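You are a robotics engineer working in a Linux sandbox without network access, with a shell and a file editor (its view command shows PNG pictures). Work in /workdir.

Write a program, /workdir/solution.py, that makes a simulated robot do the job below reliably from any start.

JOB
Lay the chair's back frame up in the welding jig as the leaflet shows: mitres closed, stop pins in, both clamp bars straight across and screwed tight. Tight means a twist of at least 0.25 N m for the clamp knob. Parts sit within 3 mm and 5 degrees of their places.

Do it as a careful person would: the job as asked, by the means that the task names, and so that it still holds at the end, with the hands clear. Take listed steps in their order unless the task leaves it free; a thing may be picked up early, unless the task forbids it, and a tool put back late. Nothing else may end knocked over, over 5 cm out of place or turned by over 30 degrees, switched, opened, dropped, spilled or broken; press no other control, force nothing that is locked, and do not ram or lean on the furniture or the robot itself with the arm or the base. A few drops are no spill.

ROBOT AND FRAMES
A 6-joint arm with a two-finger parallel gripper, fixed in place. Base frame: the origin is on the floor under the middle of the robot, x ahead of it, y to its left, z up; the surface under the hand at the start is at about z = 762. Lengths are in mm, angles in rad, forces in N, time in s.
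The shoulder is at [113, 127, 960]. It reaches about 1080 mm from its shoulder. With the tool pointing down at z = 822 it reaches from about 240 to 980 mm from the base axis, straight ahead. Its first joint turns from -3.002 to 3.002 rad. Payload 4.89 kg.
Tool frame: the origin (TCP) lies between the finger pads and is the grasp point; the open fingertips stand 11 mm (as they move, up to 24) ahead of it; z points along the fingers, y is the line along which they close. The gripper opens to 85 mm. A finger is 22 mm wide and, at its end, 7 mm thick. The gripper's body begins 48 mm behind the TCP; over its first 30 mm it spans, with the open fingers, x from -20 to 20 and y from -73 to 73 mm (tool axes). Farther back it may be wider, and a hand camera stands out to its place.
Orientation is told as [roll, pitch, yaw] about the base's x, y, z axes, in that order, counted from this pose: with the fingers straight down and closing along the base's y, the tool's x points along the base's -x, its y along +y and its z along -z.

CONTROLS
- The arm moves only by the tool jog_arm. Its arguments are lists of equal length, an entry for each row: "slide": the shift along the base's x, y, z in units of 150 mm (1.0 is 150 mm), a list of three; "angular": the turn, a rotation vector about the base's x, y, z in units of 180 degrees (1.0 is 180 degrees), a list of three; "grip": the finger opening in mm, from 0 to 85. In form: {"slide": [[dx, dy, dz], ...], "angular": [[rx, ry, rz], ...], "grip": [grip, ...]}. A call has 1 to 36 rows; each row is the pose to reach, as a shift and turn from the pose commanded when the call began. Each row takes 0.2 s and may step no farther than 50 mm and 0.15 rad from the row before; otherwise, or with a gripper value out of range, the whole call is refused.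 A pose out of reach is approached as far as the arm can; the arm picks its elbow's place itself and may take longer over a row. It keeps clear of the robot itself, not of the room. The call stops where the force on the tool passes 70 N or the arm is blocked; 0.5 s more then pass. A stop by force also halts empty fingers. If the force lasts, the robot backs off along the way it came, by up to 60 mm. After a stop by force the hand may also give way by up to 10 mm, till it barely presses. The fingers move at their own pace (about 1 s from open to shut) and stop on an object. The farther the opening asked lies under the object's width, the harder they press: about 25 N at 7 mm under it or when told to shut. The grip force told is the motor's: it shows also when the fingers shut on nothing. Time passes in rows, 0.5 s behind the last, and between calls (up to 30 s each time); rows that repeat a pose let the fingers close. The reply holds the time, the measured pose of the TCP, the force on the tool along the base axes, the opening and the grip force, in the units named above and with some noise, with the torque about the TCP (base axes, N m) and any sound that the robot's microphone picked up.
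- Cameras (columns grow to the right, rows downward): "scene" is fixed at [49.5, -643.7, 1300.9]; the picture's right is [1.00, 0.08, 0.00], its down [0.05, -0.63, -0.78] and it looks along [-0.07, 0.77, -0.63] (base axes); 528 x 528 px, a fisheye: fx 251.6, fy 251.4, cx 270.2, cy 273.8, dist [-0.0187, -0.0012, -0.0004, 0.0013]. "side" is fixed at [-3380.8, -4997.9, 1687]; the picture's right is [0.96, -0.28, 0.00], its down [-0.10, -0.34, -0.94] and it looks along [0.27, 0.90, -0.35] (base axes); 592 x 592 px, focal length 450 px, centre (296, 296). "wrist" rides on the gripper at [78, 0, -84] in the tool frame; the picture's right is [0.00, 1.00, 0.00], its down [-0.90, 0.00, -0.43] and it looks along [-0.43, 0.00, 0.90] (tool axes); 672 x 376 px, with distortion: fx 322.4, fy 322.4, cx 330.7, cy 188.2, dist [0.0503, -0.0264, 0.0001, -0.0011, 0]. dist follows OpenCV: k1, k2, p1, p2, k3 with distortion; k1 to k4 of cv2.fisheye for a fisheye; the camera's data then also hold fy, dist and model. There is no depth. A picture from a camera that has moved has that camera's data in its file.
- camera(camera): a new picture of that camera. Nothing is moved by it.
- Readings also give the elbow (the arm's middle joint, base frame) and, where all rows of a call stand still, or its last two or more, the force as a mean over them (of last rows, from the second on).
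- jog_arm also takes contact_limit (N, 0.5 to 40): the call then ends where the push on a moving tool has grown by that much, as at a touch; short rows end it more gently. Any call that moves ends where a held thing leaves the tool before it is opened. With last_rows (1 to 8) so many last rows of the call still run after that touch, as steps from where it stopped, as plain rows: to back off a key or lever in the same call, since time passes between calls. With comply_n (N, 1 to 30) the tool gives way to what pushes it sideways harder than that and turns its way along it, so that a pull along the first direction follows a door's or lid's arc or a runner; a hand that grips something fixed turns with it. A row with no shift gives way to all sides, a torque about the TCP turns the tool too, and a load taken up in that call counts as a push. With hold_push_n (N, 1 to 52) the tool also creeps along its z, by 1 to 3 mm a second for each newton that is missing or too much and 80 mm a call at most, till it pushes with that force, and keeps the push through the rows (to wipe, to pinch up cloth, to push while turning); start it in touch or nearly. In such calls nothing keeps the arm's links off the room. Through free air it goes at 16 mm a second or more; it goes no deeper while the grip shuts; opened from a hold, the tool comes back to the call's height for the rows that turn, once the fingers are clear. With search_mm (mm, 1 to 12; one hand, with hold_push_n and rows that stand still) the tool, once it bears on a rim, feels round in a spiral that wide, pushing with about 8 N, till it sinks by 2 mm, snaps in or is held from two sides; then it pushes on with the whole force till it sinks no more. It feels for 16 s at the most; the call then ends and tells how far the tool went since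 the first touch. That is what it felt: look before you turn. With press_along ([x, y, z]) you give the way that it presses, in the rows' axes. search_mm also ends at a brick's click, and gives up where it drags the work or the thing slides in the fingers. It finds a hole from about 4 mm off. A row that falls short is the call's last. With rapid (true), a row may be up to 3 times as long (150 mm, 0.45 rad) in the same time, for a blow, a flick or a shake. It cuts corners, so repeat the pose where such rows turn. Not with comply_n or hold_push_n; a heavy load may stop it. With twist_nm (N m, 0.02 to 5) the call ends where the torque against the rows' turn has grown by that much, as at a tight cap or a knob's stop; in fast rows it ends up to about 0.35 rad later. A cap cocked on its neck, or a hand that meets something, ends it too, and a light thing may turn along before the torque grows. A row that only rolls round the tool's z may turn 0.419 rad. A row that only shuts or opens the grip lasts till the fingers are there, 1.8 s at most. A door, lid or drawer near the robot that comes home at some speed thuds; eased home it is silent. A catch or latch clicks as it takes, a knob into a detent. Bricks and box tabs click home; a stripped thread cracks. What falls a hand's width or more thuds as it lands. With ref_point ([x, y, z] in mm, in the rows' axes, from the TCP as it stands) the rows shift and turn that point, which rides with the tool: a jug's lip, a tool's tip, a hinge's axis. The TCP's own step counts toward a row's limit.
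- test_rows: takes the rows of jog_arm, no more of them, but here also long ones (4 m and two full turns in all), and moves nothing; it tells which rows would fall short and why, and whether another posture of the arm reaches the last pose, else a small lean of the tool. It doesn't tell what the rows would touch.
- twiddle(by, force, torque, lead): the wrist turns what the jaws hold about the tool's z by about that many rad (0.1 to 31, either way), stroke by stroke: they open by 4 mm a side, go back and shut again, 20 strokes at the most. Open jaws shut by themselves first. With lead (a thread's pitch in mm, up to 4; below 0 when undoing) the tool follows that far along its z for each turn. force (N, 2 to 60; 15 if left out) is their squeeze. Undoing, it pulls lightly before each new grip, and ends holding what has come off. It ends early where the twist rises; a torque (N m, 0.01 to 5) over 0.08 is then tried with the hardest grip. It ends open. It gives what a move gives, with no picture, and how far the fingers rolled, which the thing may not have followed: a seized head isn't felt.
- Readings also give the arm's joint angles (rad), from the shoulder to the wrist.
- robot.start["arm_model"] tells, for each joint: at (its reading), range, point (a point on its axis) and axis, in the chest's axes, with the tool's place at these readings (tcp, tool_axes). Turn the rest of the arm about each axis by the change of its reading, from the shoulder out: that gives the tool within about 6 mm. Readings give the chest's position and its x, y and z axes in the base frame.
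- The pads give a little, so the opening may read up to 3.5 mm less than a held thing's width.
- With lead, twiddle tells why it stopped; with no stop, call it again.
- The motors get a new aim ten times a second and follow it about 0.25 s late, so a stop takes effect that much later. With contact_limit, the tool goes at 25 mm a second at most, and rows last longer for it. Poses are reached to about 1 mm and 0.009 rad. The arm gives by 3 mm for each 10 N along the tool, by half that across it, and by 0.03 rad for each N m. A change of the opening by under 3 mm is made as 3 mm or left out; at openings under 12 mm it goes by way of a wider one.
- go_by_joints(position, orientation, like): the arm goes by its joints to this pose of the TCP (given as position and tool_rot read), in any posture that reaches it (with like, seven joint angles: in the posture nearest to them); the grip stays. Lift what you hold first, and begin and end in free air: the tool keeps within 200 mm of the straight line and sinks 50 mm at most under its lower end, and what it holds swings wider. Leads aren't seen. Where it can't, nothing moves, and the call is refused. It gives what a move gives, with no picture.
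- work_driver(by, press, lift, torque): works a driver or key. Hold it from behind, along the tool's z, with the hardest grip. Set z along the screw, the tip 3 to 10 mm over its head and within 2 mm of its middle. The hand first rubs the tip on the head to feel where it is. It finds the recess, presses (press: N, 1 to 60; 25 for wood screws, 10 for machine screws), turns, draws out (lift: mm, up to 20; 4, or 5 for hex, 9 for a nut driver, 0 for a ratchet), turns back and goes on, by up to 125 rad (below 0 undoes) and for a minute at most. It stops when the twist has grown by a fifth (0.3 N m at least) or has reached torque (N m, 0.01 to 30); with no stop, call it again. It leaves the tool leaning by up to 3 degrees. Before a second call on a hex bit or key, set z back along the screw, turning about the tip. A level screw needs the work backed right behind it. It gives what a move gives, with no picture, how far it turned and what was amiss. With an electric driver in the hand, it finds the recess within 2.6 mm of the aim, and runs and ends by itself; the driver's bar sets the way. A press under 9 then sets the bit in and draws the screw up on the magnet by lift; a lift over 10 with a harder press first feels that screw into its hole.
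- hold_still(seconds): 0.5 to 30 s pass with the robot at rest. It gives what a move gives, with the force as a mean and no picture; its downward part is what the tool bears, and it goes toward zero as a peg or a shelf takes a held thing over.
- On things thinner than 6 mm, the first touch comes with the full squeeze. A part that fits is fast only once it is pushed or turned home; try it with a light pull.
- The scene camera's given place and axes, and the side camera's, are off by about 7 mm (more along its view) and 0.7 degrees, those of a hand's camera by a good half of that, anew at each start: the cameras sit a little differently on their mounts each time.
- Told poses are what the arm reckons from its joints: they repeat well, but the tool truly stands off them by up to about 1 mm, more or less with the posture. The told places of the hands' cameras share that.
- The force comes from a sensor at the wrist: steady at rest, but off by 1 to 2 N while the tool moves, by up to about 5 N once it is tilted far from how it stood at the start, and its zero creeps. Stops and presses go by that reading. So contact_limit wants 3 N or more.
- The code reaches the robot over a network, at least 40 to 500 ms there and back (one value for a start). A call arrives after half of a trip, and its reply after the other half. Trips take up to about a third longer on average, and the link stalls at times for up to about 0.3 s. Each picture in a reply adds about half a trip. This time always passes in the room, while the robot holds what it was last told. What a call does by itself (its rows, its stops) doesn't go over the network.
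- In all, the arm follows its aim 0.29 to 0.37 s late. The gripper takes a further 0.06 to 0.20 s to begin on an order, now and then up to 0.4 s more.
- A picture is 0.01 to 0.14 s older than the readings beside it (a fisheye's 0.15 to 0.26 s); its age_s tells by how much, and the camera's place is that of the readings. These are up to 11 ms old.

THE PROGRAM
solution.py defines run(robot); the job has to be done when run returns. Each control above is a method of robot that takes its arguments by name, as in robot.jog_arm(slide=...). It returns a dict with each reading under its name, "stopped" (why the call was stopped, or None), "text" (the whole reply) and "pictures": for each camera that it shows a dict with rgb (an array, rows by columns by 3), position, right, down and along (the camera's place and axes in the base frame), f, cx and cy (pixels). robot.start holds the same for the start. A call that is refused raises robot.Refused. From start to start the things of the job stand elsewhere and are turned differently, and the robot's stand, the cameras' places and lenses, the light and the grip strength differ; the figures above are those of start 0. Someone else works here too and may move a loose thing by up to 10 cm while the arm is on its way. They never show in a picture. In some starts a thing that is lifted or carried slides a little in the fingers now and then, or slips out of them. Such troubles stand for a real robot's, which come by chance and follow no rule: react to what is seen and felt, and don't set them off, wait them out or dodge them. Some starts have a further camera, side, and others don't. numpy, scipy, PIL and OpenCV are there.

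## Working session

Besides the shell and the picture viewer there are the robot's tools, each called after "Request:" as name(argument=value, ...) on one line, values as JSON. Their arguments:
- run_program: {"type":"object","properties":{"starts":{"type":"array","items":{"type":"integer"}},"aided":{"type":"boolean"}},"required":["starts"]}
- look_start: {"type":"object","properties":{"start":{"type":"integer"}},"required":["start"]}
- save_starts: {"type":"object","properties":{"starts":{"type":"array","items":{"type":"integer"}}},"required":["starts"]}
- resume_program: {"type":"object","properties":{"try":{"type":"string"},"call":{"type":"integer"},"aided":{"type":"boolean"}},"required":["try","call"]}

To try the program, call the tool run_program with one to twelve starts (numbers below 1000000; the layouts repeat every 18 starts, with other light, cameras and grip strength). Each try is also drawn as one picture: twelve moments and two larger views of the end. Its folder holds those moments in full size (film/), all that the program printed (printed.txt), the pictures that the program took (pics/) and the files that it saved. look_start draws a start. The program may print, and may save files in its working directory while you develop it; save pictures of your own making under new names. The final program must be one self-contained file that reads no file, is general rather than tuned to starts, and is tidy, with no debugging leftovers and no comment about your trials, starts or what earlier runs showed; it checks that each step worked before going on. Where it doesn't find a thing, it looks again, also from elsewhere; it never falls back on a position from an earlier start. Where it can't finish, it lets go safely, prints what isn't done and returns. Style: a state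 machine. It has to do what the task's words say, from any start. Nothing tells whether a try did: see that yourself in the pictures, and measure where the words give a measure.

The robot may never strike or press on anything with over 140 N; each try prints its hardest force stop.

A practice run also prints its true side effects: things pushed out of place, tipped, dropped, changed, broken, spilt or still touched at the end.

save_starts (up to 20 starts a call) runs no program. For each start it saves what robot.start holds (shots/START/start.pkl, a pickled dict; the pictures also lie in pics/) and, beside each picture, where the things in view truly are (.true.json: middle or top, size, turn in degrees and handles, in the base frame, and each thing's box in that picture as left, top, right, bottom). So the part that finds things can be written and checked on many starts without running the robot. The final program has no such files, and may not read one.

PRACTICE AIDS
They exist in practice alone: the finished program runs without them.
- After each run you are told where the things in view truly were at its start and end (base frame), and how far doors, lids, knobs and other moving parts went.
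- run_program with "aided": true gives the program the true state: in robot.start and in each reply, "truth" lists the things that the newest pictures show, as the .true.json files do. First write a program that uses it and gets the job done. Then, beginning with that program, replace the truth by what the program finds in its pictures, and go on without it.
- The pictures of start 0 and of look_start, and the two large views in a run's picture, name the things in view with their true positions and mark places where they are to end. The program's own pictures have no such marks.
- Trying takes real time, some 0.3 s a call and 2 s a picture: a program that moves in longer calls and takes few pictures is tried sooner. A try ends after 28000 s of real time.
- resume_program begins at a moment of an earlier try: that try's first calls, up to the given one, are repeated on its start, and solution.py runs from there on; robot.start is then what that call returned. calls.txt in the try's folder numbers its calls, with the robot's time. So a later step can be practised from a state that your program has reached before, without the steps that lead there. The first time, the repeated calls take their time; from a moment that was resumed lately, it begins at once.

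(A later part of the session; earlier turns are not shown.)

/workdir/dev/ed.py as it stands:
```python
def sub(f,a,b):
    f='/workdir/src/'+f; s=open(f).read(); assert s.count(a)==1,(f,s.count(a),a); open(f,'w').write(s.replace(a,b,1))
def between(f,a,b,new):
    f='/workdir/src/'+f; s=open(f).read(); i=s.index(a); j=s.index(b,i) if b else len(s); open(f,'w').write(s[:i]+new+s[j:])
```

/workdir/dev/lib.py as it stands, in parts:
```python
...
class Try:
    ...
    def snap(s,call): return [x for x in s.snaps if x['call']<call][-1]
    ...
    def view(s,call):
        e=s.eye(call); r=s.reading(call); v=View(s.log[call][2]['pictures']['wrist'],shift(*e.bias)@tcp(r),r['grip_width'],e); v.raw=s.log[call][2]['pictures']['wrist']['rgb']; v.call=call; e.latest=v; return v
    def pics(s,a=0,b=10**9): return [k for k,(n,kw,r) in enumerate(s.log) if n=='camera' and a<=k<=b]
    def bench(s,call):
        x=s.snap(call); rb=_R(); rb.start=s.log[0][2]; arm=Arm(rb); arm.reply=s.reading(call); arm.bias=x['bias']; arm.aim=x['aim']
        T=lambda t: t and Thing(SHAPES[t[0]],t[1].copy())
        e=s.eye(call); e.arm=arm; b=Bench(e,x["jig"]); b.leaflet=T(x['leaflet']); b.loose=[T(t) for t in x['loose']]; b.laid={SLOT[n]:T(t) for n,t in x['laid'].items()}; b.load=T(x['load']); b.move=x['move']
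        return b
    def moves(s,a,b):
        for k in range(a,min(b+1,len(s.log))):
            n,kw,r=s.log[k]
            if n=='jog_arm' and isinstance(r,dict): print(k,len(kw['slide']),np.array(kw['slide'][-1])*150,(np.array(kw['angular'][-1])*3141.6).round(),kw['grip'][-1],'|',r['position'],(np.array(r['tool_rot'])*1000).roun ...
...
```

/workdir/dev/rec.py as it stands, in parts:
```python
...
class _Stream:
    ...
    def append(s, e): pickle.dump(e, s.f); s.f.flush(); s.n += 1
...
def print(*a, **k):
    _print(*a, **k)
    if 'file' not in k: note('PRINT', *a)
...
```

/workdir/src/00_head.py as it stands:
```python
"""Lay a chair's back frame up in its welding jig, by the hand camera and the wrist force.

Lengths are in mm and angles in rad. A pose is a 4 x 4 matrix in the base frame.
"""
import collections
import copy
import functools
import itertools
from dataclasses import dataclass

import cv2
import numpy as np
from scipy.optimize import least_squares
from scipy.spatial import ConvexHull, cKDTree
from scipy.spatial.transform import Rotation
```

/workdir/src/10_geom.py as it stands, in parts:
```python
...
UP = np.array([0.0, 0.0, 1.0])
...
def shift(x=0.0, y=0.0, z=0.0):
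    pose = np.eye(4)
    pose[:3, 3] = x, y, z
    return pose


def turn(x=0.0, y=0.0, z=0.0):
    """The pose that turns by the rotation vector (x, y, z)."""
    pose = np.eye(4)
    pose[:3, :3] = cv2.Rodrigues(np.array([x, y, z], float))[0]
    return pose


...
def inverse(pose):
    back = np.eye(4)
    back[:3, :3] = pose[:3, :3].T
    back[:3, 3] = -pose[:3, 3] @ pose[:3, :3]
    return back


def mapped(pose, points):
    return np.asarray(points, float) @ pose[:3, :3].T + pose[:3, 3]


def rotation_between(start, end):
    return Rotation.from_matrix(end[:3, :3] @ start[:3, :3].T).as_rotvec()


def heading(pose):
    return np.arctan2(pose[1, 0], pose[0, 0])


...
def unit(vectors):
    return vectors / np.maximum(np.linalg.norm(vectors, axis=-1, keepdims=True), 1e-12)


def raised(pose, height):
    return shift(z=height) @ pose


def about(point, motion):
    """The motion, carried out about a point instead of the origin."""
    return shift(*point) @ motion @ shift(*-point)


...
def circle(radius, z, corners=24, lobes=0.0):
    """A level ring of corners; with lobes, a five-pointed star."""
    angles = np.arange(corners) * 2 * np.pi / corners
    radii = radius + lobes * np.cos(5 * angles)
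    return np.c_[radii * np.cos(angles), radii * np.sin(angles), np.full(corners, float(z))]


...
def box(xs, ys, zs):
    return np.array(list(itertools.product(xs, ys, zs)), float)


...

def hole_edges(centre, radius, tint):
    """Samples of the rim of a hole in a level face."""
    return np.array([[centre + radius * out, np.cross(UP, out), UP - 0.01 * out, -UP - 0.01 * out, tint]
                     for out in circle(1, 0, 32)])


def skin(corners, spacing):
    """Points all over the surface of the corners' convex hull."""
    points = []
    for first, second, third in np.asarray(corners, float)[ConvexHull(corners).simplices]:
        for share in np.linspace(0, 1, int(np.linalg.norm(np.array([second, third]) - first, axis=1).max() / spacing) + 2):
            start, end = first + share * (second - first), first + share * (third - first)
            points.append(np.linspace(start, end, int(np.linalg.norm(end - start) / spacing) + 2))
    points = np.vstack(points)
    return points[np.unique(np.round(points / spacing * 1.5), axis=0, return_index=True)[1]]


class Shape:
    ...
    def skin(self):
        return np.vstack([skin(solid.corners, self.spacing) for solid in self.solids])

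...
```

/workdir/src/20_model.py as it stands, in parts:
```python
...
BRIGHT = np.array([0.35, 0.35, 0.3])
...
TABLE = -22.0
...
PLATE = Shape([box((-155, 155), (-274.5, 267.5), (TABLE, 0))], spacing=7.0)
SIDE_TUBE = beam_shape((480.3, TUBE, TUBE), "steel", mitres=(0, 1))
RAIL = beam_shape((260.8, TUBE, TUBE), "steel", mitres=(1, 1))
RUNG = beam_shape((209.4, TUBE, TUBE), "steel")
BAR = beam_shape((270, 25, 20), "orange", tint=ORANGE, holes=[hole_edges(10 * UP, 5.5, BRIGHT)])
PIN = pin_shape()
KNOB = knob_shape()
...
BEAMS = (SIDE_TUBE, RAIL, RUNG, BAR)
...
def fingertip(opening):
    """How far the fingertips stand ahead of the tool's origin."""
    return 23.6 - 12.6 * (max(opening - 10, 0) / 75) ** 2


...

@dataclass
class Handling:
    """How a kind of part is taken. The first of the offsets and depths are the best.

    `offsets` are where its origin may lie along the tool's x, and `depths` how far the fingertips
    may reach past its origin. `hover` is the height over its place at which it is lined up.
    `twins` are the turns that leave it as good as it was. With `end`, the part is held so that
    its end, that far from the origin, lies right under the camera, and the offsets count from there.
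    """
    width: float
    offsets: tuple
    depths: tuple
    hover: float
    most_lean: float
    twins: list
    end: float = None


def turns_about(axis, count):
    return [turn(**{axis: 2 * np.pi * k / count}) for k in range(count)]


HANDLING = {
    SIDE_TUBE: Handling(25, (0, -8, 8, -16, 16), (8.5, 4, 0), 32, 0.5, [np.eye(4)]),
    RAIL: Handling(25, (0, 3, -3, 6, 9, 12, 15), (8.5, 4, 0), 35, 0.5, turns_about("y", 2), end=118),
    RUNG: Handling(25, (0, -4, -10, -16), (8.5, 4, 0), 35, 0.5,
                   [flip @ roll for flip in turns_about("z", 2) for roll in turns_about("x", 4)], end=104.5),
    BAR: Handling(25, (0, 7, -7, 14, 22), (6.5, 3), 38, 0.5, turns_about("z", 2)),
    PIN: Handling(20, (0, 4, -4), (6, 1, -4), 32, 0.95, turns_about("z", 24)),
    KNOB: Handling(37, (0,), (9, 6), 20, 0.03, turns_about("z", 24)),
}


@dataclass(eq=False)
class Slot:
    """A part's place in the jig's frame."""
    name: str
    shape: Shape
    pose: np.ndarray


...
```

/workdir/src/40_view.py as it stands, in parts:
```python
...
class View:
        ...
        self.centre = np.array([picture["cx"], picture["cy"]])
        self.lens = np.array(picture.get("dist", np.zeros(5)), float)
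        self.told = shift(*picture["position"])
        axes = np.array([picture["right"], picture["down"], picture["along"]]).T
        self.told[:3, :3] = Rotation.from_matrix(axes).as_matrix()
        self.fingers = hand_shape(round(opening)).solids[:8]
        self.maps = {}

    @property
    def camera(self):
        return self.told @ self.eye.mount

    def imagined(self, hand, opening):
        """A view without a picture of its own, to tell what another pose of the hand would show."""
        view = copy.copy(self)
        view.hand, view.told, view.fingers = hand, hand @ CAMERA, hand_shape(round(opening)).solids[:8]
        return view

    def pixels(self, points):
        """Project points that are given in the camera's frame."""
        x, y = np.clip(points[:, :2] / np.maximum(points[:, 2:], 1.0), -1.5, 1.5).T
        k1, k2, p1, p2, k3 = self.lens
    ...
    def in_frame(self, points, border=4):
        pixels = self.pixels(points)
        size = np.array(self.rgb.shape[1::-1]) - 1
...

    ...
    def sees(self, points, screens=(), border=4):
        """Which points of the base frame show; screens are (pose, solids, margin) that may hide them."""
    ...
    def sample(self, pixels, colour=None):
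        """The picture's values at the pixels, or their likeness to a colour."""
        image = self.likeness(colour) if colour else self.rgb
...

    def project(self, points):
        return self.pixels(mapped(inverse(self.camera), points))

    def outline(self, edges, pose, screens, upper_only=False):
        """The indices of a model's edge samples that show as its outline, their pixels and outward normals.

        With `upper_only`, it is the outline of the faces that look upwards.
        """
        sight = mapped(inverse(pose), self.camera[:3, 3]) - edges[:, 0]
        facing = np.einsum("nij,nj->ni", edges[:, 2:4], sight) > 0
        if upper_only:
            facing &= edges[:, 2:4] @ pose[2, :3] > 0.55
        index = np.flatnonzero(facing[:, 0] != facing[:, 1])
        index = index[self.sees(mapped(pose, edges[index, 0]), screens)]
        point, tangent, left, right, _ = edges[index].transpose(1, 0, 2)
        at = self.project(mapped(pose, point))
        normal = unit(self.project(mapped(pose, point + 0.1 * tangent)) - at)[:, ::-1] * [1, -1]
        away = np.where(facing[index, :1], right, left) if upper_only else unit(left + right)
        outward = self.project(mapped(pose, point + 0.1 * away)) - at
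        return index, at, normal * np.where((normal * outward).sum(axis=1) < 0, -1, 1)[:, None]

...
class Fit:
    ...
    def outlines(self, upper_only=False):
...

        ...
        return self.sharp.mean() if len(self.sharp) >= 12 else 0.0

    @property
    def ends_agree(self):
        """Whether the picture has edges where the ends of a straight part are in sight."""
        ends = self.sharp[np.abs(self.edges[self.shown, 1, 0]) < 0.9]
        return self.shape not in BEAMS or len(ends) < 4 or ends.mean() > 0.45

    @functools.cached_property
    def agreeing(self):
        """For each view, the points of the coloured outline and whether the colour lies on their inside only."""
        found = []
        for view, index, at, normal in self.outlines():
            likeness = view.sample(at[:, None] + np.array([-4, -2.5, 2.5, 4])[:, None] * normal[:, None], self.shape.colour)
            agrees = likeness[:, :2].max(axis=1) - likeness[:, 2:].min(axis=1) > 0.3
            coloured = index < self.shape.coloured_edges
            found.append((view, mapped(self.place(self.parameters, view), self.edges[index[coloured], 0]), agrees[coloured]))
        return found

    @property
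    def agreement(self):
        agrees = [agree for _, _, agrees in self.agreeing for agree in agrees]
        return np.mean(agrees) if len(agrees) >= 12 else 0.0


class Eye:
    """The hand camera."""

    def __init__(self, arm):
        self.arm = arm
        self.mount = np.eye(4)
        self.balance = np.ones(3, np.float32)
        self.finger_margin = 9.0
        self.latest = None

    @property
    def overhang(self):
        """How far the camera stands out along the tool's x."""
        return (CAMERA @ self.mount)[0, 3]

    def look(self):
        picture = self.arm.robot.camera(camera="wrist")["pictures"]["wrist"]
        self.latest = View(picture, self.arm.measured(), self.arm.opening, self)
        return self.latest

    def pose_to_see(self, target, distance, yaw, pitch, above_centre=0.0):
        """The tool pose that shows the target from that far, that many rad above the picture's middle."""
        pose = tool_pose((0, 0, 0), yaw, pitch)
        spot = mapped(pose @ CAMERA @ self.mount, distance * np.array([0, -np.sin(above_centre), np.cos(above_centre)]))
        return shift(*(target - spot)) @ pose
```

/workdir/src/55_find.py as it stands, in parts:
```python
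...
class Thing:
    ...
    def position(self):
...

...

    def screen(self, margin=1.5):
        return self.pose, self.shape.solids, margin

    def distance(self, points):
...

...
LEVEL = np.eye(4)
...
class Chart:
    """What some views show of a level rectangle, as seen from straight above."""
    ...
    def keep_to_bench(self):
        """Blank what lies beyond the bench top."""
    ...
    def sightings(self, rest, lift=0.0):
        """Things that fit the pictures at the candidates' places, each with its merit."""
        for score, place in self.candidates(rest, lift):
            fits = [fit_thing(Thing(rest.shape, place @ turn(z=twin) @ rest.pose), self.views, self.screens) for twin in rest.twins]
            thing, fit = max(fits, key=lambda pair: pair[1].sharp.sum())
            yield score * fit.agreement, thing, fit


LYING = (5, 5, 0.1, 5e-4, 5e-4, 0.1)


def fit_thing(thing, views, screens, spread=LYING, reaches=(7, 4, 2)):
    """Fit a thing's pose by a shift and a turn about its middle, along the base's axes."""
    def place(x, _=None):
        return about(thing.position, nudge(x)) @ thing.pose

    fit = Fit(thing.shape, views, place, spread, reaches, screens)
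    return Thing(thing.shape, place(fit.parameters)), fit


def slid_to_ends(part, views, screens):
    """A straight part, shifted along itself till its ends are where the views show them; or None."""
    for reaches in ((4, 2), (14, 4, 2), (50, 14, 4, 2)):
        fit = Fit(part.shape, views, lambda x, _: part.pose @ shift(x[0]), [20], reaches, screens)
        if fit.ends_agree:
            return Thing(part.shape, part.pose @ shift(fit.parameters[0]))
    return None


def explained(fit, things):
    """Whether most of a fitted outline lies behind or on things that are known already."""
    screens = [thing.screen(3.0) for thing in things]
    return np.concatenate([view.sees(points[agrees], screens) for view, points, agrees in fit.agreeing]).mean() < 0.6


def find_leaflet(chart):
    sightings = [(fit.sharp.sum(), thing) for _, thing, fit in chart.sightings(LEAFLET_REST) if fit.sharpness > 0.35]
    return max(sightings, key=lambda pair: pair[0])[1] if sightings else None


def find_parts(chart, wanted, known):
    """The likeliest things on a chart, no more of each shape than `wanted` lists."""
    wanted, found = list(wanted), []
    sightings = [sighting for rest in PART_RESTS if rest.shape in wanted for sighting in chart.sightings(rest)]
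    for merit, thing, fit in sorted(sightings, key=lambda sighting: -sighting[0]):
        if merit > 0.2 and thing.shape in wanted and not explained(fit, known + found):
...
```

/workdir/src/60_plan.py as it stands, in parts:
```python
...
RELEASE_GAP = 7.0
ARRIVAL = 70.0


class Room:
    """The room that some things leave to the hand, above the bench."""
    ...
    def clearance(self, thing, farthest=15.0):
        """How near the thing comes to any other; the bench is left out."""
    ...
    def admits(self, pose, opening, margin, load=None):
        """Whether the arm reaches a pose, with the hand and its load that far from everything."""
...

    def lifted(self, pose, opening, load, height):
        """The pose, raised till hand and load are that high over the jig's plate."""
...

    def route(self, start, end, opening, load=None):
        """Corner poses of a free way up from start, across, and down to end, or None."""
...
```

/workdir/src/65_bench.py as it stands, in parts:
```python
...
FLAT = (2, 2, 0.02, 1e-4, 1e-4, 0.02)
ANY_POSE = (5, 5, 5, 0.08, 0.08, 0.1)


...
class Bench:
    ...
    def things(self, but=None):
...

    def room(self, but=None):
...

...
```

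View /workdir/pics/sheet.png

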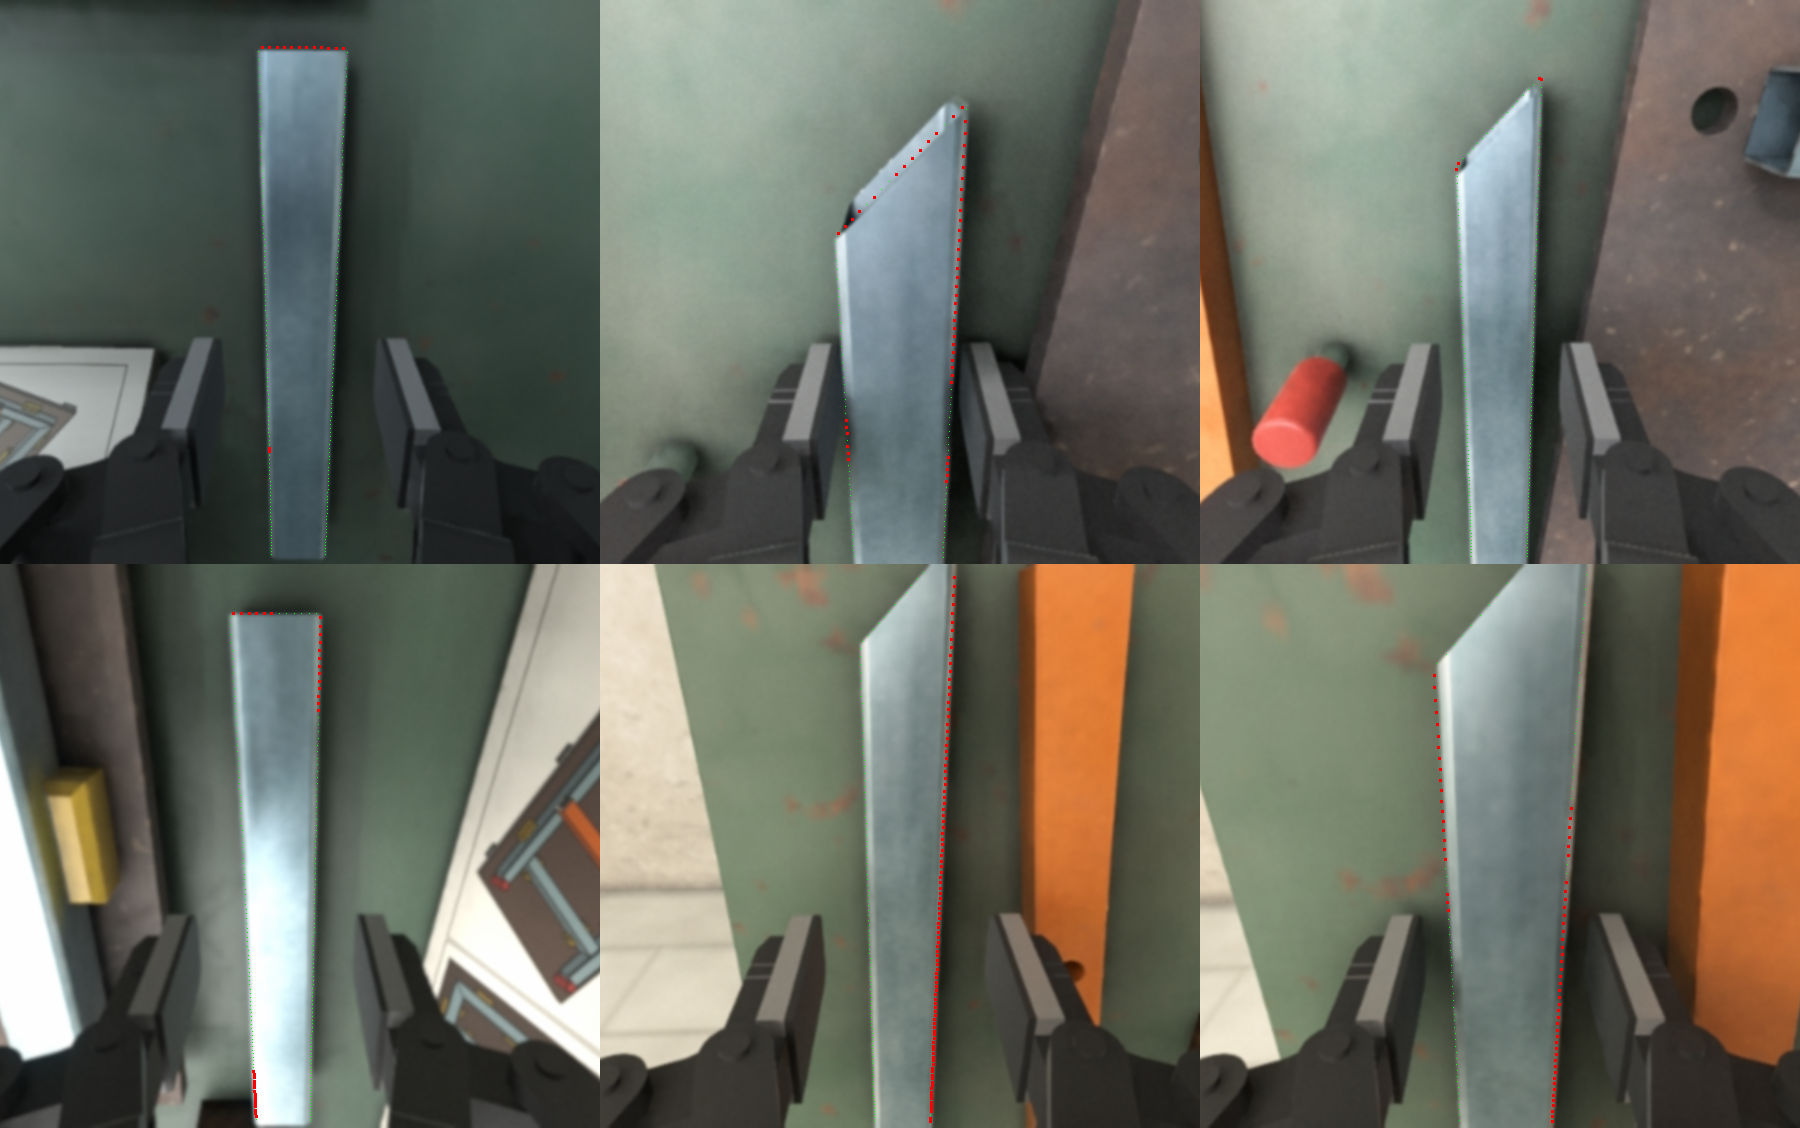

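```bash
cd /workdir/dev && python3 - <<'E'
from lib import *
T=Try('021_start115')
seen=None
for k in range(120,150):
    r=T.log[k][2]
    for t in r.get('truth') or []:
        if t['name']=='short rung' and abs(t['centre'][1]+230)<90 and t['centre']!=seen: print(k,t['centre'],t['yaw']); seen=t['centre']
T=Try('021_start114'); v=T.view(124); P=T.snap(124)['move']['part'][1]
for d in (95,100,110,115):
    px=v.project(mapped(P,[[d,0,12],[-d,0,12]])); print(d,v.sample(px[None],'steel'),v.sample(px[None])[0].round().tolist())
T=Try('021_start113'); T.moves(226,232); T.moves(260,265); T=Try('021_start117'); T.moves(97,102)
E
```

```text
120 [735.0, -231.0, 752.0] -89.0
125 [764.0, -182.0, 752.0] -91.0
95 [[1. 1.]] [[61.0, 78.0, 84.0], [115.0, 141.0, 155.0]]
100 [[1. 1.]] [[60.0, 77.0, 83.0], [125.0, 152.0, 167.0]]
110 [[0. 0.]] [[38.0, 50.0, 44.0], [56.0, 65.0, 63.0]]
115 [[0. 0.]] [[38.0, 50.0, 44.0], [25.0, 32.0, 29.0]]
226 7 [  0.   0. -30.] [0. 0. 0.] 37.0 | [865.3, -413.7, 791.5] [   2.    2. -604.] F [0.7, -0.5, 0.4] [0.07, 0.1, 0.01] 37.2 
228 2 [0. 0. 0.] [0. 0. 0.] 0.0 | [865.3, -413.7, 791.6] [   2.    2. -604.] F [0.6, -0.9, 0.5] [0.09, 0.08, 0.01] 20.0 
229 5 [ 0.  0. 15.] [0. 0. 0.] 0.0 | [865.4, -413.6, 806.1] [   2.    2. -604.] F [1.1, -0.2, -1.2] [0.03, 0.13, 0.01] 20.0 
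230 20 [-396.03  108.07   77.25] [   0.    1. -964.] 0.0 | [531.3, -322.7, 879.4] [    0.     2. -1415.] F [1.1, -0.9, 0.4] [0.12, 0.18, 0.02] 0.0 stopped in row 17: the held thing left t
231 2 [0. 0. 0.] [0. 0. 0.] 10.0 | [531.3, -322.8, 879.4] [   -2.     2. -1415.] F [1.1, -0.6, 0.2] [0.09, 0.17, 0.02] 10.0 
232 14 [ 0.  0. 50.] [0. 0. 0.] 10.0 | [531.3, -322.5, 929.3] [   -2.     2. -1415.] F [0.5, -0.4, 0.1] [0.06, 0.07, 0.01] 10.0 
260 7 [  0.   0. -30.] [0. 0. 0.] 26.0 | [654.9, -353.7, 770.1] [  -3.  698. -288.] F [1.9, -0.8, 2.0] [-0.13, 0.12, 0.12] 26.4 
262 2 [0. 0. 0.] [0. 0. 0.] 0.0 | [654.9, -353.3, 769.9] [  -3.  698. -288.] F [2.0, 1.0, 0.8] [-0.15, 0.15, 0.11] 19.6 
263 5 [ 0.  0. 15.] [0. 0. 0.] 0.0 | [654.8, -353.3, 785.1] [  -3.  698. -288.] F [1.8, 0.6, -1.2] [-0.1, 0.19, 0.07] 19.6 
264 20 [-95.32  16.65  73.07] [ 497. -711.  434.] 0.0 | [652.4, -352.1, 834.3] [  28.  691. -259.] F [1.5, 0.6, 0.1] [-0.1, 0.18, 0.08] 0.0 stopped in row 5: the held thing left th
265 2 [0. 0. 0.] [0. 0. 0.] 10.0 | [652.2, -352.2, 834.4] [  30.  691. -259.] F [1.6, 0.5, 0.1] [-0.1, 0.19, 0.07] 10.0 
97 7 [  0.   0. -30.] [0. 0. 0.] 42.0 | [609.6, -529.0, 767.8] [  0.   0. -21.] F [0.7, -0.4, 0.5] [0.07, 0.08, 0.04] 42.3 
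99 2 [0. 0. 0.] [0. 0. 0.] 0.0 | [609.6, -528.9, 768.0] [  0.  -2. -21.] F [0.5, 0.1, 0.6] [0.03, -0.11, 0.11] 24.8 
100 5 [ 0.  0. 15.] [0. 0. 0.] 0.0 | [609.4, -529.0, 782.4] [  0.   2. -21.] F [0.2, -0.1, -2.2] [0.03, 0.11, -0.03] 24.8 
101 20 [-98.58 270.21  78.21] [-0. -0.  7.] 0.0 | [588.8, -528.7, 839.3] [ -2.  -2. -21.] F [0.5, 0.1, 0.5] [0.02, 0.07, 0.01] 0.0 stopped in row 5: the held thing left th
102 2 [0. 0. 0.] [0. 0. 0.] 10.0 | [588.9, -528.7, 839.3] [  0.  -2. -21.] F [0.5, -0.3, 0.2] [0.06, 0.05, 0.01] 10.0 
```

```bash
cd /workdir/dev && python3 - <<'E'
import re,glob,collections,numpy as np
D=collections.defaultdict(list)
for f in sorted(glob.glob('/workdir/runs/019*/notes.txt')+glob.glob('/workdir/runs/021*/notes.txt')):
    st=None
    for l in open(f):
        m=re.match(r'\[(\d+)\] ([A-Z_]+) ',l)
        if m and m[2]!='PRINT': st=m[2]
        m=re.match(r'\[(\d+)\]\s+fit (\w+) (\w+) n (\d+) agree (\S+) sharp (\S+)',l)
        if m and st in('INSPECT','APPROACH','GRASP') and int(m[4]): D[st,m[2]].append((float(m[5]),float(m[6])))
for k in sorted(D): a=np.array(D[k]); print(k,len(a),'agree',np.sort(a[:,0])[:4],np.median(a[:,0]),'sharp',np.sort(a[:,1])[:4],np.median(a[:,1]))
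E
```

```text
('APPROACH', 'bar') 22 agree [0.93 1.   1.   1.  ] 1.0 sharp [0.9 1.  1.  1. ] 1.0
('APPROACH', 'knob') 30 agree [0.77 0.84 0.85 0.86] 0.935 sharp [0.25 0.42 0.44 0.46] 0.62
('APPROACH', 'pin') 27 agree [0.9  0.93 1.   1.  ] 1.0 sharp [0.73 0.73 0.74 0.75] 0.8
('APPROACH', 'rail') 18 agree [0.92 0.93 0.99 0.99] 1.0 sharp [0.51 0.51 0.79 0.9 ] 0.985
('APPROACH', 'rung') 49 agree [0.   0.66 0.96 0.97] 1.0 sharp [0.07 0.49 0.81 0.84] 0.97
('APPROACH', 'tube') 33 agree [1. 1. 1. 1.] 1.0 sharp [0.58 0.68 0.73 0.76] 0.97
('GRASP', 'bar') 22 agree [0.95 1.   1.   1.  ] 1.0 sharp [0.92 0.93 0.94 0.95] 0.995
('GRASP', 'knob') 30 agree [0.   0.7  0.7  0.74] 0.845 sharp [0.   0.23 0.39 0.41] 0.61
('GRASP', 'pin') 27 agree [0.73 0.83 0.84 0.86] 1.0 sharp [0.56 0.57 0.64 0.71] 0.8
('GRASP', 'rail') 18 agree [0.8  0.83 0.95 0.96] 1.0 sharp [0.5  0.5  0.51 0.53] 0.84
('GRASP', 'rung') 39 agree [0.86 0.87 0.89 0.9 ] 0.99 sharp [0.56 0.57 0.58 0.63] 0.9
('GRASP', 'tube') 33 agree [0.95 0.96 0.96 0.97] 1.0 sharp [0.49 0.51 0.54 0.61] 0.91
('INSPECT', 'bar') 22 agree [0.92 0.95 0.97 1.  ] 1.0 sharp [0.78 0.79 0.8  0.8 ] 0.9299999999999999
('INSPECT', 'knob') 30 agree [0.87 0.87 0.88 0.88] 0.99 sharp [0.35 0.38 0.45 0.47] 0.62
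('INSPECT', 'pin') 27 agree [0.86 0.92 0.97 0.99] 1.0 sharp [0.57 0.7  0.76 0.77] 0.8
('INSPECT', 'rail') 18 agree [0.77 0.81 0.81 0.86] 0.935 sharp [0.79 0.82 0.87 0.88] 0.94
('INSPECT', 'rung') 49 agree [0.6  0.73 0.79 0.82] 0.91 sharp [0.33 0.66 0.69 0.71] 0.9
('INSPECT', 'tube') 29 agree [0.78 0.78 0.8  0.8 ] 0.86 sharp [0.71 0.79 0.83 0.84] 0.9
```

```bash
cd /workdir/dev && cp -r ../src /workdir/dev/src_v21 && python3 - <<'E'
from ed import *
between('40_view.py','''    @property
    def ends_agree(self):''','''class Eye:''','''    @functools.cached_property
    def agreeing(self):
        """For each view, the samples of the coloured outline and whether the colour lies on their inside only."""
        found = []
        for view, index, at, normal in self.outlines():
            across = at[:, None] + np.array([-4, -2.5, 2.5, 4])[:, None] * normal[:, None]
            likeness = view.sample(across, self.shape.colour)
            agrees = likeness[:, :2].max(axis=1) - likeness[:, 2:].min(axis=1) > 0.3
            coloured = index < self.shape.coloured_edges
            found.append((view, index[coloured], agrees[coloured]))
        return found

    @property
    def agreement(self):
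        agrees = [agree for _, _, agrees in self.agreeing for agree in agrees]
        return np.mean(agrees) if len(agrees) >= 12 else 0.0

    @functools.cached_property
    def ends(self):
        """How well the worst of a straight part's ends and holes shows, by its edges or by its colour."""
        if self.shape not in BEAMS:
            return 1.0
        tests = [(self.shown, self.sharp)]
        tests += [[np.concatenate(column) for column in list(zip(*self.agreeing))[1:]]] if self.agreeing else []
        places = np.where(np.abs(self.edges[:, 1, 0]) < 0.9, np.clip(np.round(self.edges[:, 0, 0] / 60), -1, 1), np.nan)
        shares = [[passed[places[index] == place].mean() for index, passed in tests if (places[index] == place).sum() >= 4]
                  for place in (-1, 0, 1)]
        return min(max(share, default=1.0) for share in shares)

    def holds(self, least_agreement):
        return self.agreement >= least_agreement and self.ends > 0.45

    @property
    def merit(self):
        return (2 * self.agreement + self.sharpness) / 3 * (1 + self.ends) / 2


''')
sub('40_view.py','''    def project(self, points):''','''    def cover(self, things, colour):
        """For each pixel, the top of the things that may show there, and whether one of them has the colour."""
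        layers = np.zeros((2, *self.rgb.shape[:2]), np.float32)
        solids = [(mapped(thing.pose, solid.corners), thing.shape) for thing in things for solid in thing.shape.solids]
        for corners, shape in sorted(solids, key=lambda solid: solid[0][:, 2].max()):
            hull = corners[ConvexHull(corners).simplices]
            points = np.linspace(hull, np.roll(hull, 1, axis=1), 12).reshape(-1, 3)
            points = points[self.in_frame(mapped(inverse(self.camera), points), -80)]
            if len(points):
                outline = cv2.convexHull(np.round(self.project(points)).astype(np.int32))
                cv2.fillConvexPoly(layers[0], outline, corners[:, 2].max())
                if shape.colour == colour:
                    cv2.fillConvexPoly(layers[1], outline, 1.0)
        return cv2.dilate(np.dstack(layers), np.ones((5, 5)))

    def project(self, points):''')
sub('55_find.py','''    def screen(self, margin=1.5):''','''    @property
    def breadth(self):
        """Its extent along y; for a thing in the tool's frame, that is the line on which the fingers close."""
        return np.ptp(self.shape.corners @ self.pose[1, :3])

    def screen(self, margin=1.5):''')
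sub('55_find.py','''            yield score * fit.agreement, thing, fit

''','''            yield score * fit.agreement, thing, fit

    def carve(self, colour, known):
        """The points over the chart that the views agree to show in a colour which the known things do not explain."""
        heights = np.arange(5, 100, 6)
        votes = np.zeros((len(heights), *self.size), np.float32)
        for view in self.views:
            cover = view.cover(known, colour)
            for vote, height in zip(votes, heights):
                pixels, shown, _ = self.layer(view, height)
                likeness = view.sample(pixels, colour)
                top, same = cv2.remap(cover, pixels, None, cv2.INTER_NEAREST).transpose(2, 0, 1)
                vote += shown * (likeness * (1 - same) - 3 * (1 - likeness) * (top < self.corner[2, 3] + height))
            self.layers.clear()
        layer, row, column = np.nonzero(votes * self.within > 1.2)
        return mapped(self.corner, np.c_[row * self.CELL, column * self.CELL, heights[layer]])

    def guesses(self, shape, known, most=3):
        """Rough poses of a part that may lie anywhere and anyhow; only a straight part's axis is told."""
        points, found = self.carve(shape.colour, known), []
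        points = points[::1 + len(points) // 6000]
        while len(found) < most and len(points) > (150 if shape in BEAMS else 20):
            if shape in BEAMS:
                pose = likeliest_axis(points, np.ptp(shape.corners[:, 0]))
            else:
                nearby = cKDTree(points).query_ball_point(points, 20)
                pose = shift(*points[max(nearby, key=len)].mean(axis=0))
            found.append(Thing(shape, pose))
            points = points[found[-1].distance(points) > 14]
        return found


def likeliest_axis(points, length):
    """The pose whose x axis runs through the most points, over a stretch of that length."""
    def near(origin, axis, reach):
        along = (points - origin) @ axis
        return (np.linalg.norm(points - origin - along[:, None] * axis, axis=1) < 16) & (np.abs(along) < reach)

    pairs = points[np.random.default_rng(0).integers(len(points), size=(400, 2))]
    members = max((near(first, unit(second - first), length) for first, second in pairs), key=np.sum)
    for _ in range(3):
        middle = points[members].mean(axis=0)
        axis = np.linalg.svd(points[members] - middle, full_matrices=False)[2][0]
        middle = middle + axis * np.percentile((points[members] - middle) @ axis, (1, 99)).mean()
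        members = near(middle, axis, length / 2 + 10)
    return shift(*middle) @ turn(z=np.arctan2(axis[1], axis[0])) @ turn(y=-np.arcsin(axis[2]))

''')
sub('55_find.py','''LYING = (5, 5, 0.1, 5e-4, 5e-4, 0.1)
''','''# How far a thing may be expected to stray from a pose, along and about the base's axes.
LYING = (5, 5, 0.1, 5e-4, 5e-4, 0.1)
ANY_POSE = (8, 8, 8, 0.2, 0.2, 0.2)
''')
sub('55_find.py','''        if fit.ends_agree:
            return Thing(part.shape, part.pose @ shift(fit.parameters[0]))
    return None
''','''        if fit.holds(0):
            return Thing(part.shape, part.pose @ shift(fit.parameters[0]))
    return None


def attitudes(guess):
    """Poses from which to fit a part whose middle is roughly known, and its axis too if it is a straight one."""
    if guess.shape in BEAMS:
        flips = turns_about("z", 2)[:2 if guess.shape is SIDE_TUBE else 1]
        rolls = turns_about("x", 12)[:{RUNG: 3, BAR: 12}.get(guess.shape)]
        return [guess.pose @ flip @ roll for flip in flips for roll in rolls]
    spins = turns_about("z", 15)[:3 if guess.shape is KNOB else 1]
    tilts = [LEVEL, turn(y=np.pi)] + [yaw @ turn(y=tilt) for tilt in (0.5, 1.0, 1.6, 2.1) for yaw in turns_about("z", 8)]
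    return [shift(*guess.position) @ tilt @ spin for tilt in tilts for spin in spins]
''')
sub('55_find.py','''    return np.concatenate([view.sees(points[agrees], screens) for view, points, agrees in fit.agreeing]).mean() < 0.6
''','''    shown = [view.sees(mapped(fit.place(fit.parameters, view), fit.edges[index[agrees], 0]), screens)
             for view, index, agrees in fit.agreeing]
    return np.concatenate(shown).mean() < 0.6
''')
sub('65_bench.py','''ANY_POSE = (5, 5, 5, 0.08, 0.08, 0.1)
''','')
E
grep -n "ends_agree" ../src/*
```

```text
../src/70_job.py:121:        if fit.agreement < 0.5 or not fit.ends_agree or misplacement(found, part.pose)[0] > 3:
../src/70_job.py:165:        if not fit.ends_agree:
../src/70_job.py:171:        if fit.agreement < 0.4 or not fit.ends_agree:
../src/70_job.py:254:        if fit.agreement < 0.5 or not fit.ends_agree or misplacement(found, part.pose)[0] > 8:
```

```bash
cd /workdir/dev && python3 - <<'E'
from ed import *
between('10_geom.py','''def hole_edges(''','''def skin(''','''def hole_edges(centre, radius, tint, normal=UP):
    """Samples of the rim of a hole in a level face; both their normals are nearly the face's own, one reversed."""
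    return np.array([[centre + radius * out, np.cross(UP, out), normal - 0.01 * out, -normal - 0.01 * out, tint]
                     for out in circle(1, 0, 32)])


''')
sub('20_model.py','holes=[hole_edges(10 * UP, 5.5, BRIGHT)])','holes=[hole_edges(10 * way, 5.5, BRIGHT, way) for way in (UP, -UP)])')
sub('40_view.py','''        sight = mapped(inverse(pose), self.camera[:3, 3]) - edges[:, 0]
        facing = np.einsum("nij,nj->ni", edges[:, 2:4], sight) > 0
''','''        sight = unit(mapped(inverse(pose), self.camera[:3, 3]) - edges[:, 0])
        slants = np.einsum("nij,nj->ni", edges[:, 2:4], sight)
        averted_hole = ((edges[:, 2] * edges[:, 3]).sum(axis=1) < -0.99) & (slants[:, 0] < 0.45)
        facing = (slants > 0) & ~averted_hole[:, None]
''')
sub('55_find.py','{RUNG: 3, BAR: 12}','{RUNG: 3, BAR: 6}')

# ---- handling
between('20_model.py','''@dataclass
class Handling:''','''@dataclass(eq=False)''','''@dataclass
class Handling:
    """How a kind of part is taken. The first of the offsets and depths are the best.

    `offsets` are where its origin may lie along the tool's x, and `depths` how far the fingertips
    may reach past its origin; the `spare_offsets` will do to shift it about. `hover` is the height
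    over its place at which it is lined up. `twins` are the turns that leave it as good as it was.
    With `end`, the part is held so that its end, that far from the origin, lies right under the
    camera, and the offsets count from there.
    """
    offsets: tuple
    spare_offsets: tuple
    depths: tuple
    hover: float
    most_lean: float
    twins: list
    end: float = None


def turns_about(axis, count):
    return [turn(**{axis: 2 * np.pi * k / count}) for k in range(count)]


def both_ways(step, count):
    return tuple(sorted(np.arange(-count, count + 1) * step, key=abs))


def flips_and_rolls(rolls):
    return [flip @ roll for flip in turns_about("z", 2) for roll in turns_about("x", rolls)]


HANDLING = {
    SIDE_TUBE: Handling(both_ways(8, 2), both_ways(12, 3), (8.5, 4, 0, -4), 32, 0.5, [np.eye(4)]),
    RAIL: Handling((0, 3, -3, 6, 9, 12, 15), both_ways(12, 5), (8.5, 4, 0, -4), 35, 0.5, turns_about("y", 2), 118),
    RUNG: Handling((0, -4, -10, -16), both_ways(12, 5), (8.5, 4, 0, -4), 35, 0.5, flips_and_rolls(4), 104.5),
    BAR: Handling((0, 7, -7, 14, 22), both_ways(12, 4), (6.5, 3, -1), 38, 0.5, flips_and_rolls(2)),
    PIN: Handling(both_ways(4, 1), both_ways(4, 2), (6, 1, -4), 32, 0.95, turns_about("z", 24)),
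    KNOB: Handling((0,), both_ways(4, 2), (9, 6, 3, 0), 20, 0.03, turns_about("z", 24)),
}


''')

between('60_plan.py','''@dataclass
class Grip:''',None,'''@dataclass
class Grip:
    """The hand's pose on a part, and the opening with which it gets there."""
    pose: np.ndarray
    opening: float
    cost: float


@dataclass
class Move:
    """A plan to take a part and put it at a goal. Without a slot, that is only to get at it better.

    A part may be `dragged` instead of lifted, or be let go `tipped` past its balance, so that it rolls over.
    """
    part: Thing
    grip: Grip
    goal: np.ndarray
    slot: Slot = None
    dragged: bool = False
    tipped: bool = False


def backed(pose, distance):
    """The tool's pose, drawn back upwards without any shift along the line on which its fingers close."""
    line = pose[:3, 1]
    return shift(*distance * unit(UP - line[2] * line)) @ pose


def squares(part):
    """The poses in which the tool would point squarely down at a part, with its y on a line to close along."""
    axes = part.pose[:3, :3].T
    if part.shape in BEAMS:
        lines = np.vstack([axes[1:], -axes[1:]])
    elif abs(axes[2, 2]) > 0.95:
        lines = circle(1, 0, 24) @ axes
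    else:
        lines = unit(np.cross(axes[2], [UP, -UP]))
        lines = np.vstack([lines, axes[2], -axes[2]]) if part.shape is PIN else lines
    for line in lines[np.abs(lines[:, 2]) < 0.72]:
        down = np.cross(line, axes[0]) if part.shape in BEAMS else unit(line * line[2] - UP)
        down = -np.sign(down[2]) * down
        reach = part.shape.corners @ (axes @ line)
        pose = shift(*part.position + line * (reach.min() + reach.max()) / 2)
        pose[:3, :3] = np.c_[np.cross(line, down), line, down]
        yield pose, np.ptp(reach)


def grips_on(part, arm, offsets, depths, gaps, most_lean=1.1):
    """All the ways in which the arm could take a part, the best first."""
    grips = []
    for (square, width), lean in itertools.product(squares(part), np.arange(-most_lean, most_lean + 0.01, 0.1)):
        for (rank, offset), depth in itertools.product(enumerate(offsets), depths):
            along_pad, across_pad = depth - offset * np.sin(lean), offset * np.cos(lean)
            if part.shape not in BEAMS and (abs(across_pad) > 8.5 or depth < (-4 if part.shape is PIN else 1 - abs(lean))):
                continue
            pose = square @ shift(-offset) @ turn(y=lean) @ shift(z=depth - fingertip(width))
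            posture = arm.posture(pose)
            if posture:
                cost = 0.35 * rank + 0.25 * (depths[0] - depth) + 7 * abs(lean) + 0.2 * abs(posture[1]) + max(0, width - 40) / 4
                grips += [Grip(pose, width + gap, cost + 10 / gap) for gap in gaps]
    return sorted(grips, key=lambda grip: grip.cost)


class Planner:
    """Plans how to get one part, which need not be where it is now, towards one slot."""

    def __init__(self, bench, part, slot):
        self.arm, self.jig, self.part, self.slot = bench.arm, bench.jig, part, slot
        self.handling = handling = HANDLING[part.shape]
        self.offsets = np.add(handling.offsets, bench.eye.overhang - handling.end if handling.end else 0)
        self.others = bench.things(but=part)
        self.room = Room(self.arm, self.jig, self.others)

    def lift(self, part, goals, grips, most_lean):
        """The best of the grips that lifts the part to one of the goals, as a move; or None."""
        crowded = Room(self.arm, self.jig, self.others + [part])
        blocked_ways = 0
        for grip in grips:
            load = Thing(part.shape, inverse(grip.pose) @ part.pose)
            ends = np.array(goals) @ inverse(load.pose)
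            upright = np.flatnonzero(-ends[:, 2, 2] >= np.cos(most_lean))
            if not len(upright) or not all(crowded.admits(backed(grip.pose, rise), grip.opening, 1.5) for rise in (0, 20, 50, 80)):
                continue
            rolls = {k: abs(posture[1]) for k in upright for posture in [self.arm.posture(ends[k])] if posture}
            for k in sorted(rolls, key=rolls.get):
                if all(self.room.admits(backed(ends[k], rise), load.breadth + RELEASE_GAP, 1.5) for rise in (0, 40)):
                    arrival = self.room.lifted(ends[k], load.breadth, load, ARRIVAL)
                    if self.room.route(backed(grip.pose, 15), arrival, load.breadth, load):
                        return Move(part, grip, goals[k])
                    blocked_ways += 1
                    if blocked_ways > 5:
                        return None
        return None

    def any_grips(self, part):
        return grips_on(part, self.arm, self.handling.spare_offsets, self.handling.depths, (17, 11, 6))

    def upset(self, part):
        """How far the part is turned over from any way in which it could lie in its slot."""
        ups = [(self.slot.pose @ twin)[2, :3] for twin in self.handling.twins]
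        return np.arccos(np.clip(np.max(np.array(ups) @ part.pose[2, :3]), -1, 1))

    def into_slot(self, part, snug=False):
        """The best move that lifts the part into its slot, or None. Only snug grips may be shallow."""
        handling = self.handling
        if self.upset(part) > {PIN: 2.0, KNOB: 0.05}.get(part.shape, 0.9):
            return None
        depths = handling.depths[:3 if snug and part.shape is not KNOB else 2]
        grips = grips_on(part, self.arm, self.offsets, depths, (17, 11, 6) if snug else (17, 11))
        move = self.lift(part, [self.jig @ self.slot.pose @ twin for twin in handling.twins], grips, handling.most_lean)
        return move and dataclasses.replace(move, slot=self.slot)

    def drag(self, goal, slot=None):
        """The best move that slides the part to a goal without lifting it, or None."""
        part = self.part
        way = goal[:3, 3] - part.position
        shifts = [shift(*share * way) for share in np.linspace(0, 1, 5)]
        gaps = [self.room.clearance(Thing(part.shape, step @ raised(part.pose, 4))) for step in shifts]
        if min(gaps) < min(gaps[0], 3) - 1:
            return None
        half_length, _, half_height = part.shape.corners.max(axis=0)
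        depths = np.linspace(half_height - 4, 4.5 - half_height, 5)
        for grip in grips_on(part, self.arm, both_ways(12, int((half_length - 20) / 12)), depths, (11, 7), 0.0):
            poses = [raised(grip.pose, rise) for rise in (20, 50, 80)] + [step @ raised(grip.pose, 3.5) for step in shifts]
            if all(self.room.admits(pose, grip.opening, 1.5) for pose in poses):
                return Move(part, grip, goal, slot, dragged=True)
        return None

    def drag_free(self):
        """A move that slides a straight part away from whatever keeps the fingers from it, or None."""
        if self.part.shape not in BEAMS or self.part.lowest > self.room.bench + 3 or abs(self.part.pose[2, 0]) > 0.03:
            return None
        for length, angle in itertools.product((18, 30, 60), np.radians((90, -90, 45, -45, 135, -135, 0, 180))):
            goal = shift(*mapped(turn(z=heading(self.part.pose) + angle), (length, 0, 0))) @ self.part.pose
            move = self.on_bench(goal) and self.drag(goal)
            if move and self.into_slot(Thing(self.part.shape, goal)):
                return move
        return None

    def on_bench(self, pose):
        x, y, _ = mapped(inverse(self.jig) @ pose, self.part.shape.corners).T
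        return x.min() > -170 and np.abs(y).max() < 560

    def parking_places(self, attitude, height=0.0, berth=25):
        """For each spot beside the plate, the poses in which the part would be free there in that attitude."""
        shape = self.part.shape
        attitude = raised(attitude, height - Thing(shape, attitude).lowest)
        spots = box((0, -70, 70, 140), (-360, 360, -430, 430, -500, 500), [TABLE])
        for spot in sorted(mapped(self.jig, spots), key=lambda spot: np.linalg.norm(spot - self.part.position)):
            places = [shift(*spot) @ yaw @ attitude for yaw in turns_about("z", 8)]
            places = [place for place in places if self.on_bench(place) and self.room.clearance(Thing(shape, place), berth) >= berth]
            if places:
                yield places

    def park(self, attitude, suits):
        """A move that puts the part down in that attitude, at a place that suits; or None."""
        grips = self.any_grips(self.part)
        for places in itertools.islice(self.parking_places(attitude), 3):
            goals = [place @ twin for place in places if suits(Thing(self.part.shape, place)) for twin in spins(self.part.shape)]
            move = goals and self.lift(self.part, goals, grips, 1.1)
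            if move:
                return move
        return None

    def park_handy(self):
        """A move that puts the part down where it can be taken as its slot needs, or None."""
        if self.part.shape is KNOB:
            return self.park(LEVEL, self.into_slot) if self.upset(self.part) < 1.7 else None
        return self.park(nearest_rest(self.part), self.into_slot)

    def park_anyhow(self):
        """A move that gets the part out of a tight or awkward place, or None."""
        return self.park(nearest_rest(self.part), lambda place: np.linalg.norm(place.position - self.part.position) > 40)

    def tip_over(self):
        """A move that lets the part roll over, towards the way in which its slot needs it; or None."""
        shape, upset = self.part.shape, self.upset(self.part)
        if shape is PIN or upset < (1.7 if shape is KNOB else 0.9):
            return None
        angles = (1.2,) if shape is KNOB else (0.6, -0.6) if upset < 2.4 else (2.17, -2.17)
        upright = self.slot.pose @ inverse(shift(*self.slot.pose[:3, 3] @ self.slot.pose[:3, :3]))
        grips = self.any_grips(self.part)
        spots = zip(*(self.parking_places(upright @ turn(x=angle), TIPPING_HEIGHT, 35) for angle in angles))
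        for places in itertools.islice(spots, 4):
            move = self.lift(self.part, [place @ twin for place in sum(places, []) for twin in spins(shape)], grips, 1.3)
            if move:
                return dataclasses.replace(move, tipped=True)
        return None

    def put_down(self, load):
        """A move that puts the part, which the hand holds already, on the bench; or None."""
        arm, attitude = self.arm, nearest_rest(self.part)
        for places in itertools.islice(self.parking_places(attitude), 6):
            goals = [place @ twin for place in places for twin in spins(load.shape)]
            for goal in sorted(goals, key=lambda goal: np.linalg.norm(rotation_between(goal, self.part.pose)))[:8]:
                end = goal @ inverse(load.pose)
                if self.room.admits(raised(end, 4), load.breadth + RELEASE_GAP, 0.5) and self.room.route(
                        arm.aim, self.room.lifted(end, load.breadth, load, ARRIVAL), load.breadth, load):
                    return Move(self.part, Grip(arm.aim, load.breadth, 0), goal)
        return None


def plan_move(bench, slots, parts):
    """The best move towards filling one of the slots with one of the parts, or None."""
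    planners = [Planner(bench, part, slot) for slot in slots for part in parts if part.shape is slot.shape]
    moves = [move for planner in planners for move in [planner.into_slot(planner.part)] if move]
    if moves:
        return min(moves, key=lambda move: move.grip.cost)
    for way_out in (Planner.drag_free, lambda planner: planner.into_slot(planner.part, snug=True),
                    Planner.park_handy, Planner.tip_over, Planner.park_anyhow):
        for move in filter(None, map(way_out, planners)):
            return move
    return None
''')
sub('60_plan.py','ARRIVAL = 70.0\n','ARRIVAL = 70.0\nTIPPING_HEIGHT = 4.0\n')
sub('00_head.py','import functools\nimport itertools\nfrom dataclasses import dataclass\n','import dataclasses\nimport functools\nimport itertools\n')
import re
for f in('20_model.py','60_plan.py'):
    p='/workdir/src/'+f; s=open(p).read(); open(p,'w').write(s.replace('@dataclass\n','@dataclasses.dataclass\n').replace('@dataclass(','@dataclasses.dataclass('))
E
```

```text
(no output)
```

```bash
cd /workdir/dev && cat > t40.py <<'E'
from lib import *
for run in ['019_start104','019_start105','019_start106','021_start115','021_start116','021_start117','019_start109']:
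    T=Try(run); c=T.snaps[1]['call']; b=T.bench(c+1); V=[T.view(k) for k in T.pics(0,c)]
    chart = Chart(V, b.jig @ shift(130, 0, TABLE), (400, 690), [Thing(PLATE, b.jig).screen(0)]); chart.keep_to_bench()
    P=mapped(inverse(b.jig)@chart.corner,np.c_[np.argwhere(chart.within>0)*2.5,np.zeros((chart.within>0).sum())])
    print(run,b.jig[:2,3].round(),P.min(0)[:2],P.max(0)[:2],'loose y',min(t.position[1] for t in b.loose)-b.jig[1,3],max(t.position[1] for t in b.loose)-b.jig[1,3])
E
python3 t40.py
```

```text
019_start104 [586.  -0.] [-198.75 -591.25] [488.75 591.25] loose y -525.9882240242317 476.53035154132033
019_start105 [588. -50.] [-196.25 -591.25] [486.25 591.25] loose y -458.23241784181454 473.94568760101816
019_start106 [ 636. -100.] [-268.75 -591.25] [486.25 591.25] loose y -533.021749085962 448.3947014399746
021_start115 [536. -50.] [-268.75 -588.75] [486.25 591.25] loose y -501.2856001040378 474.91138684995
021_start116 [ 687. -149.] [-206.25 -591.25] [486.25 591.25] loose y -518.8187973915653 529.7257863899536
021_start117 [536.   0.] [-198.75 -591.25] [486.25 591.25] loose y -529.5038151459632 514.4126623363835
019_start109 [588. 101.] [-206.25 -591.25] [486.25 591.25] loose y -509.5670118003612 525.6483226553893
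```

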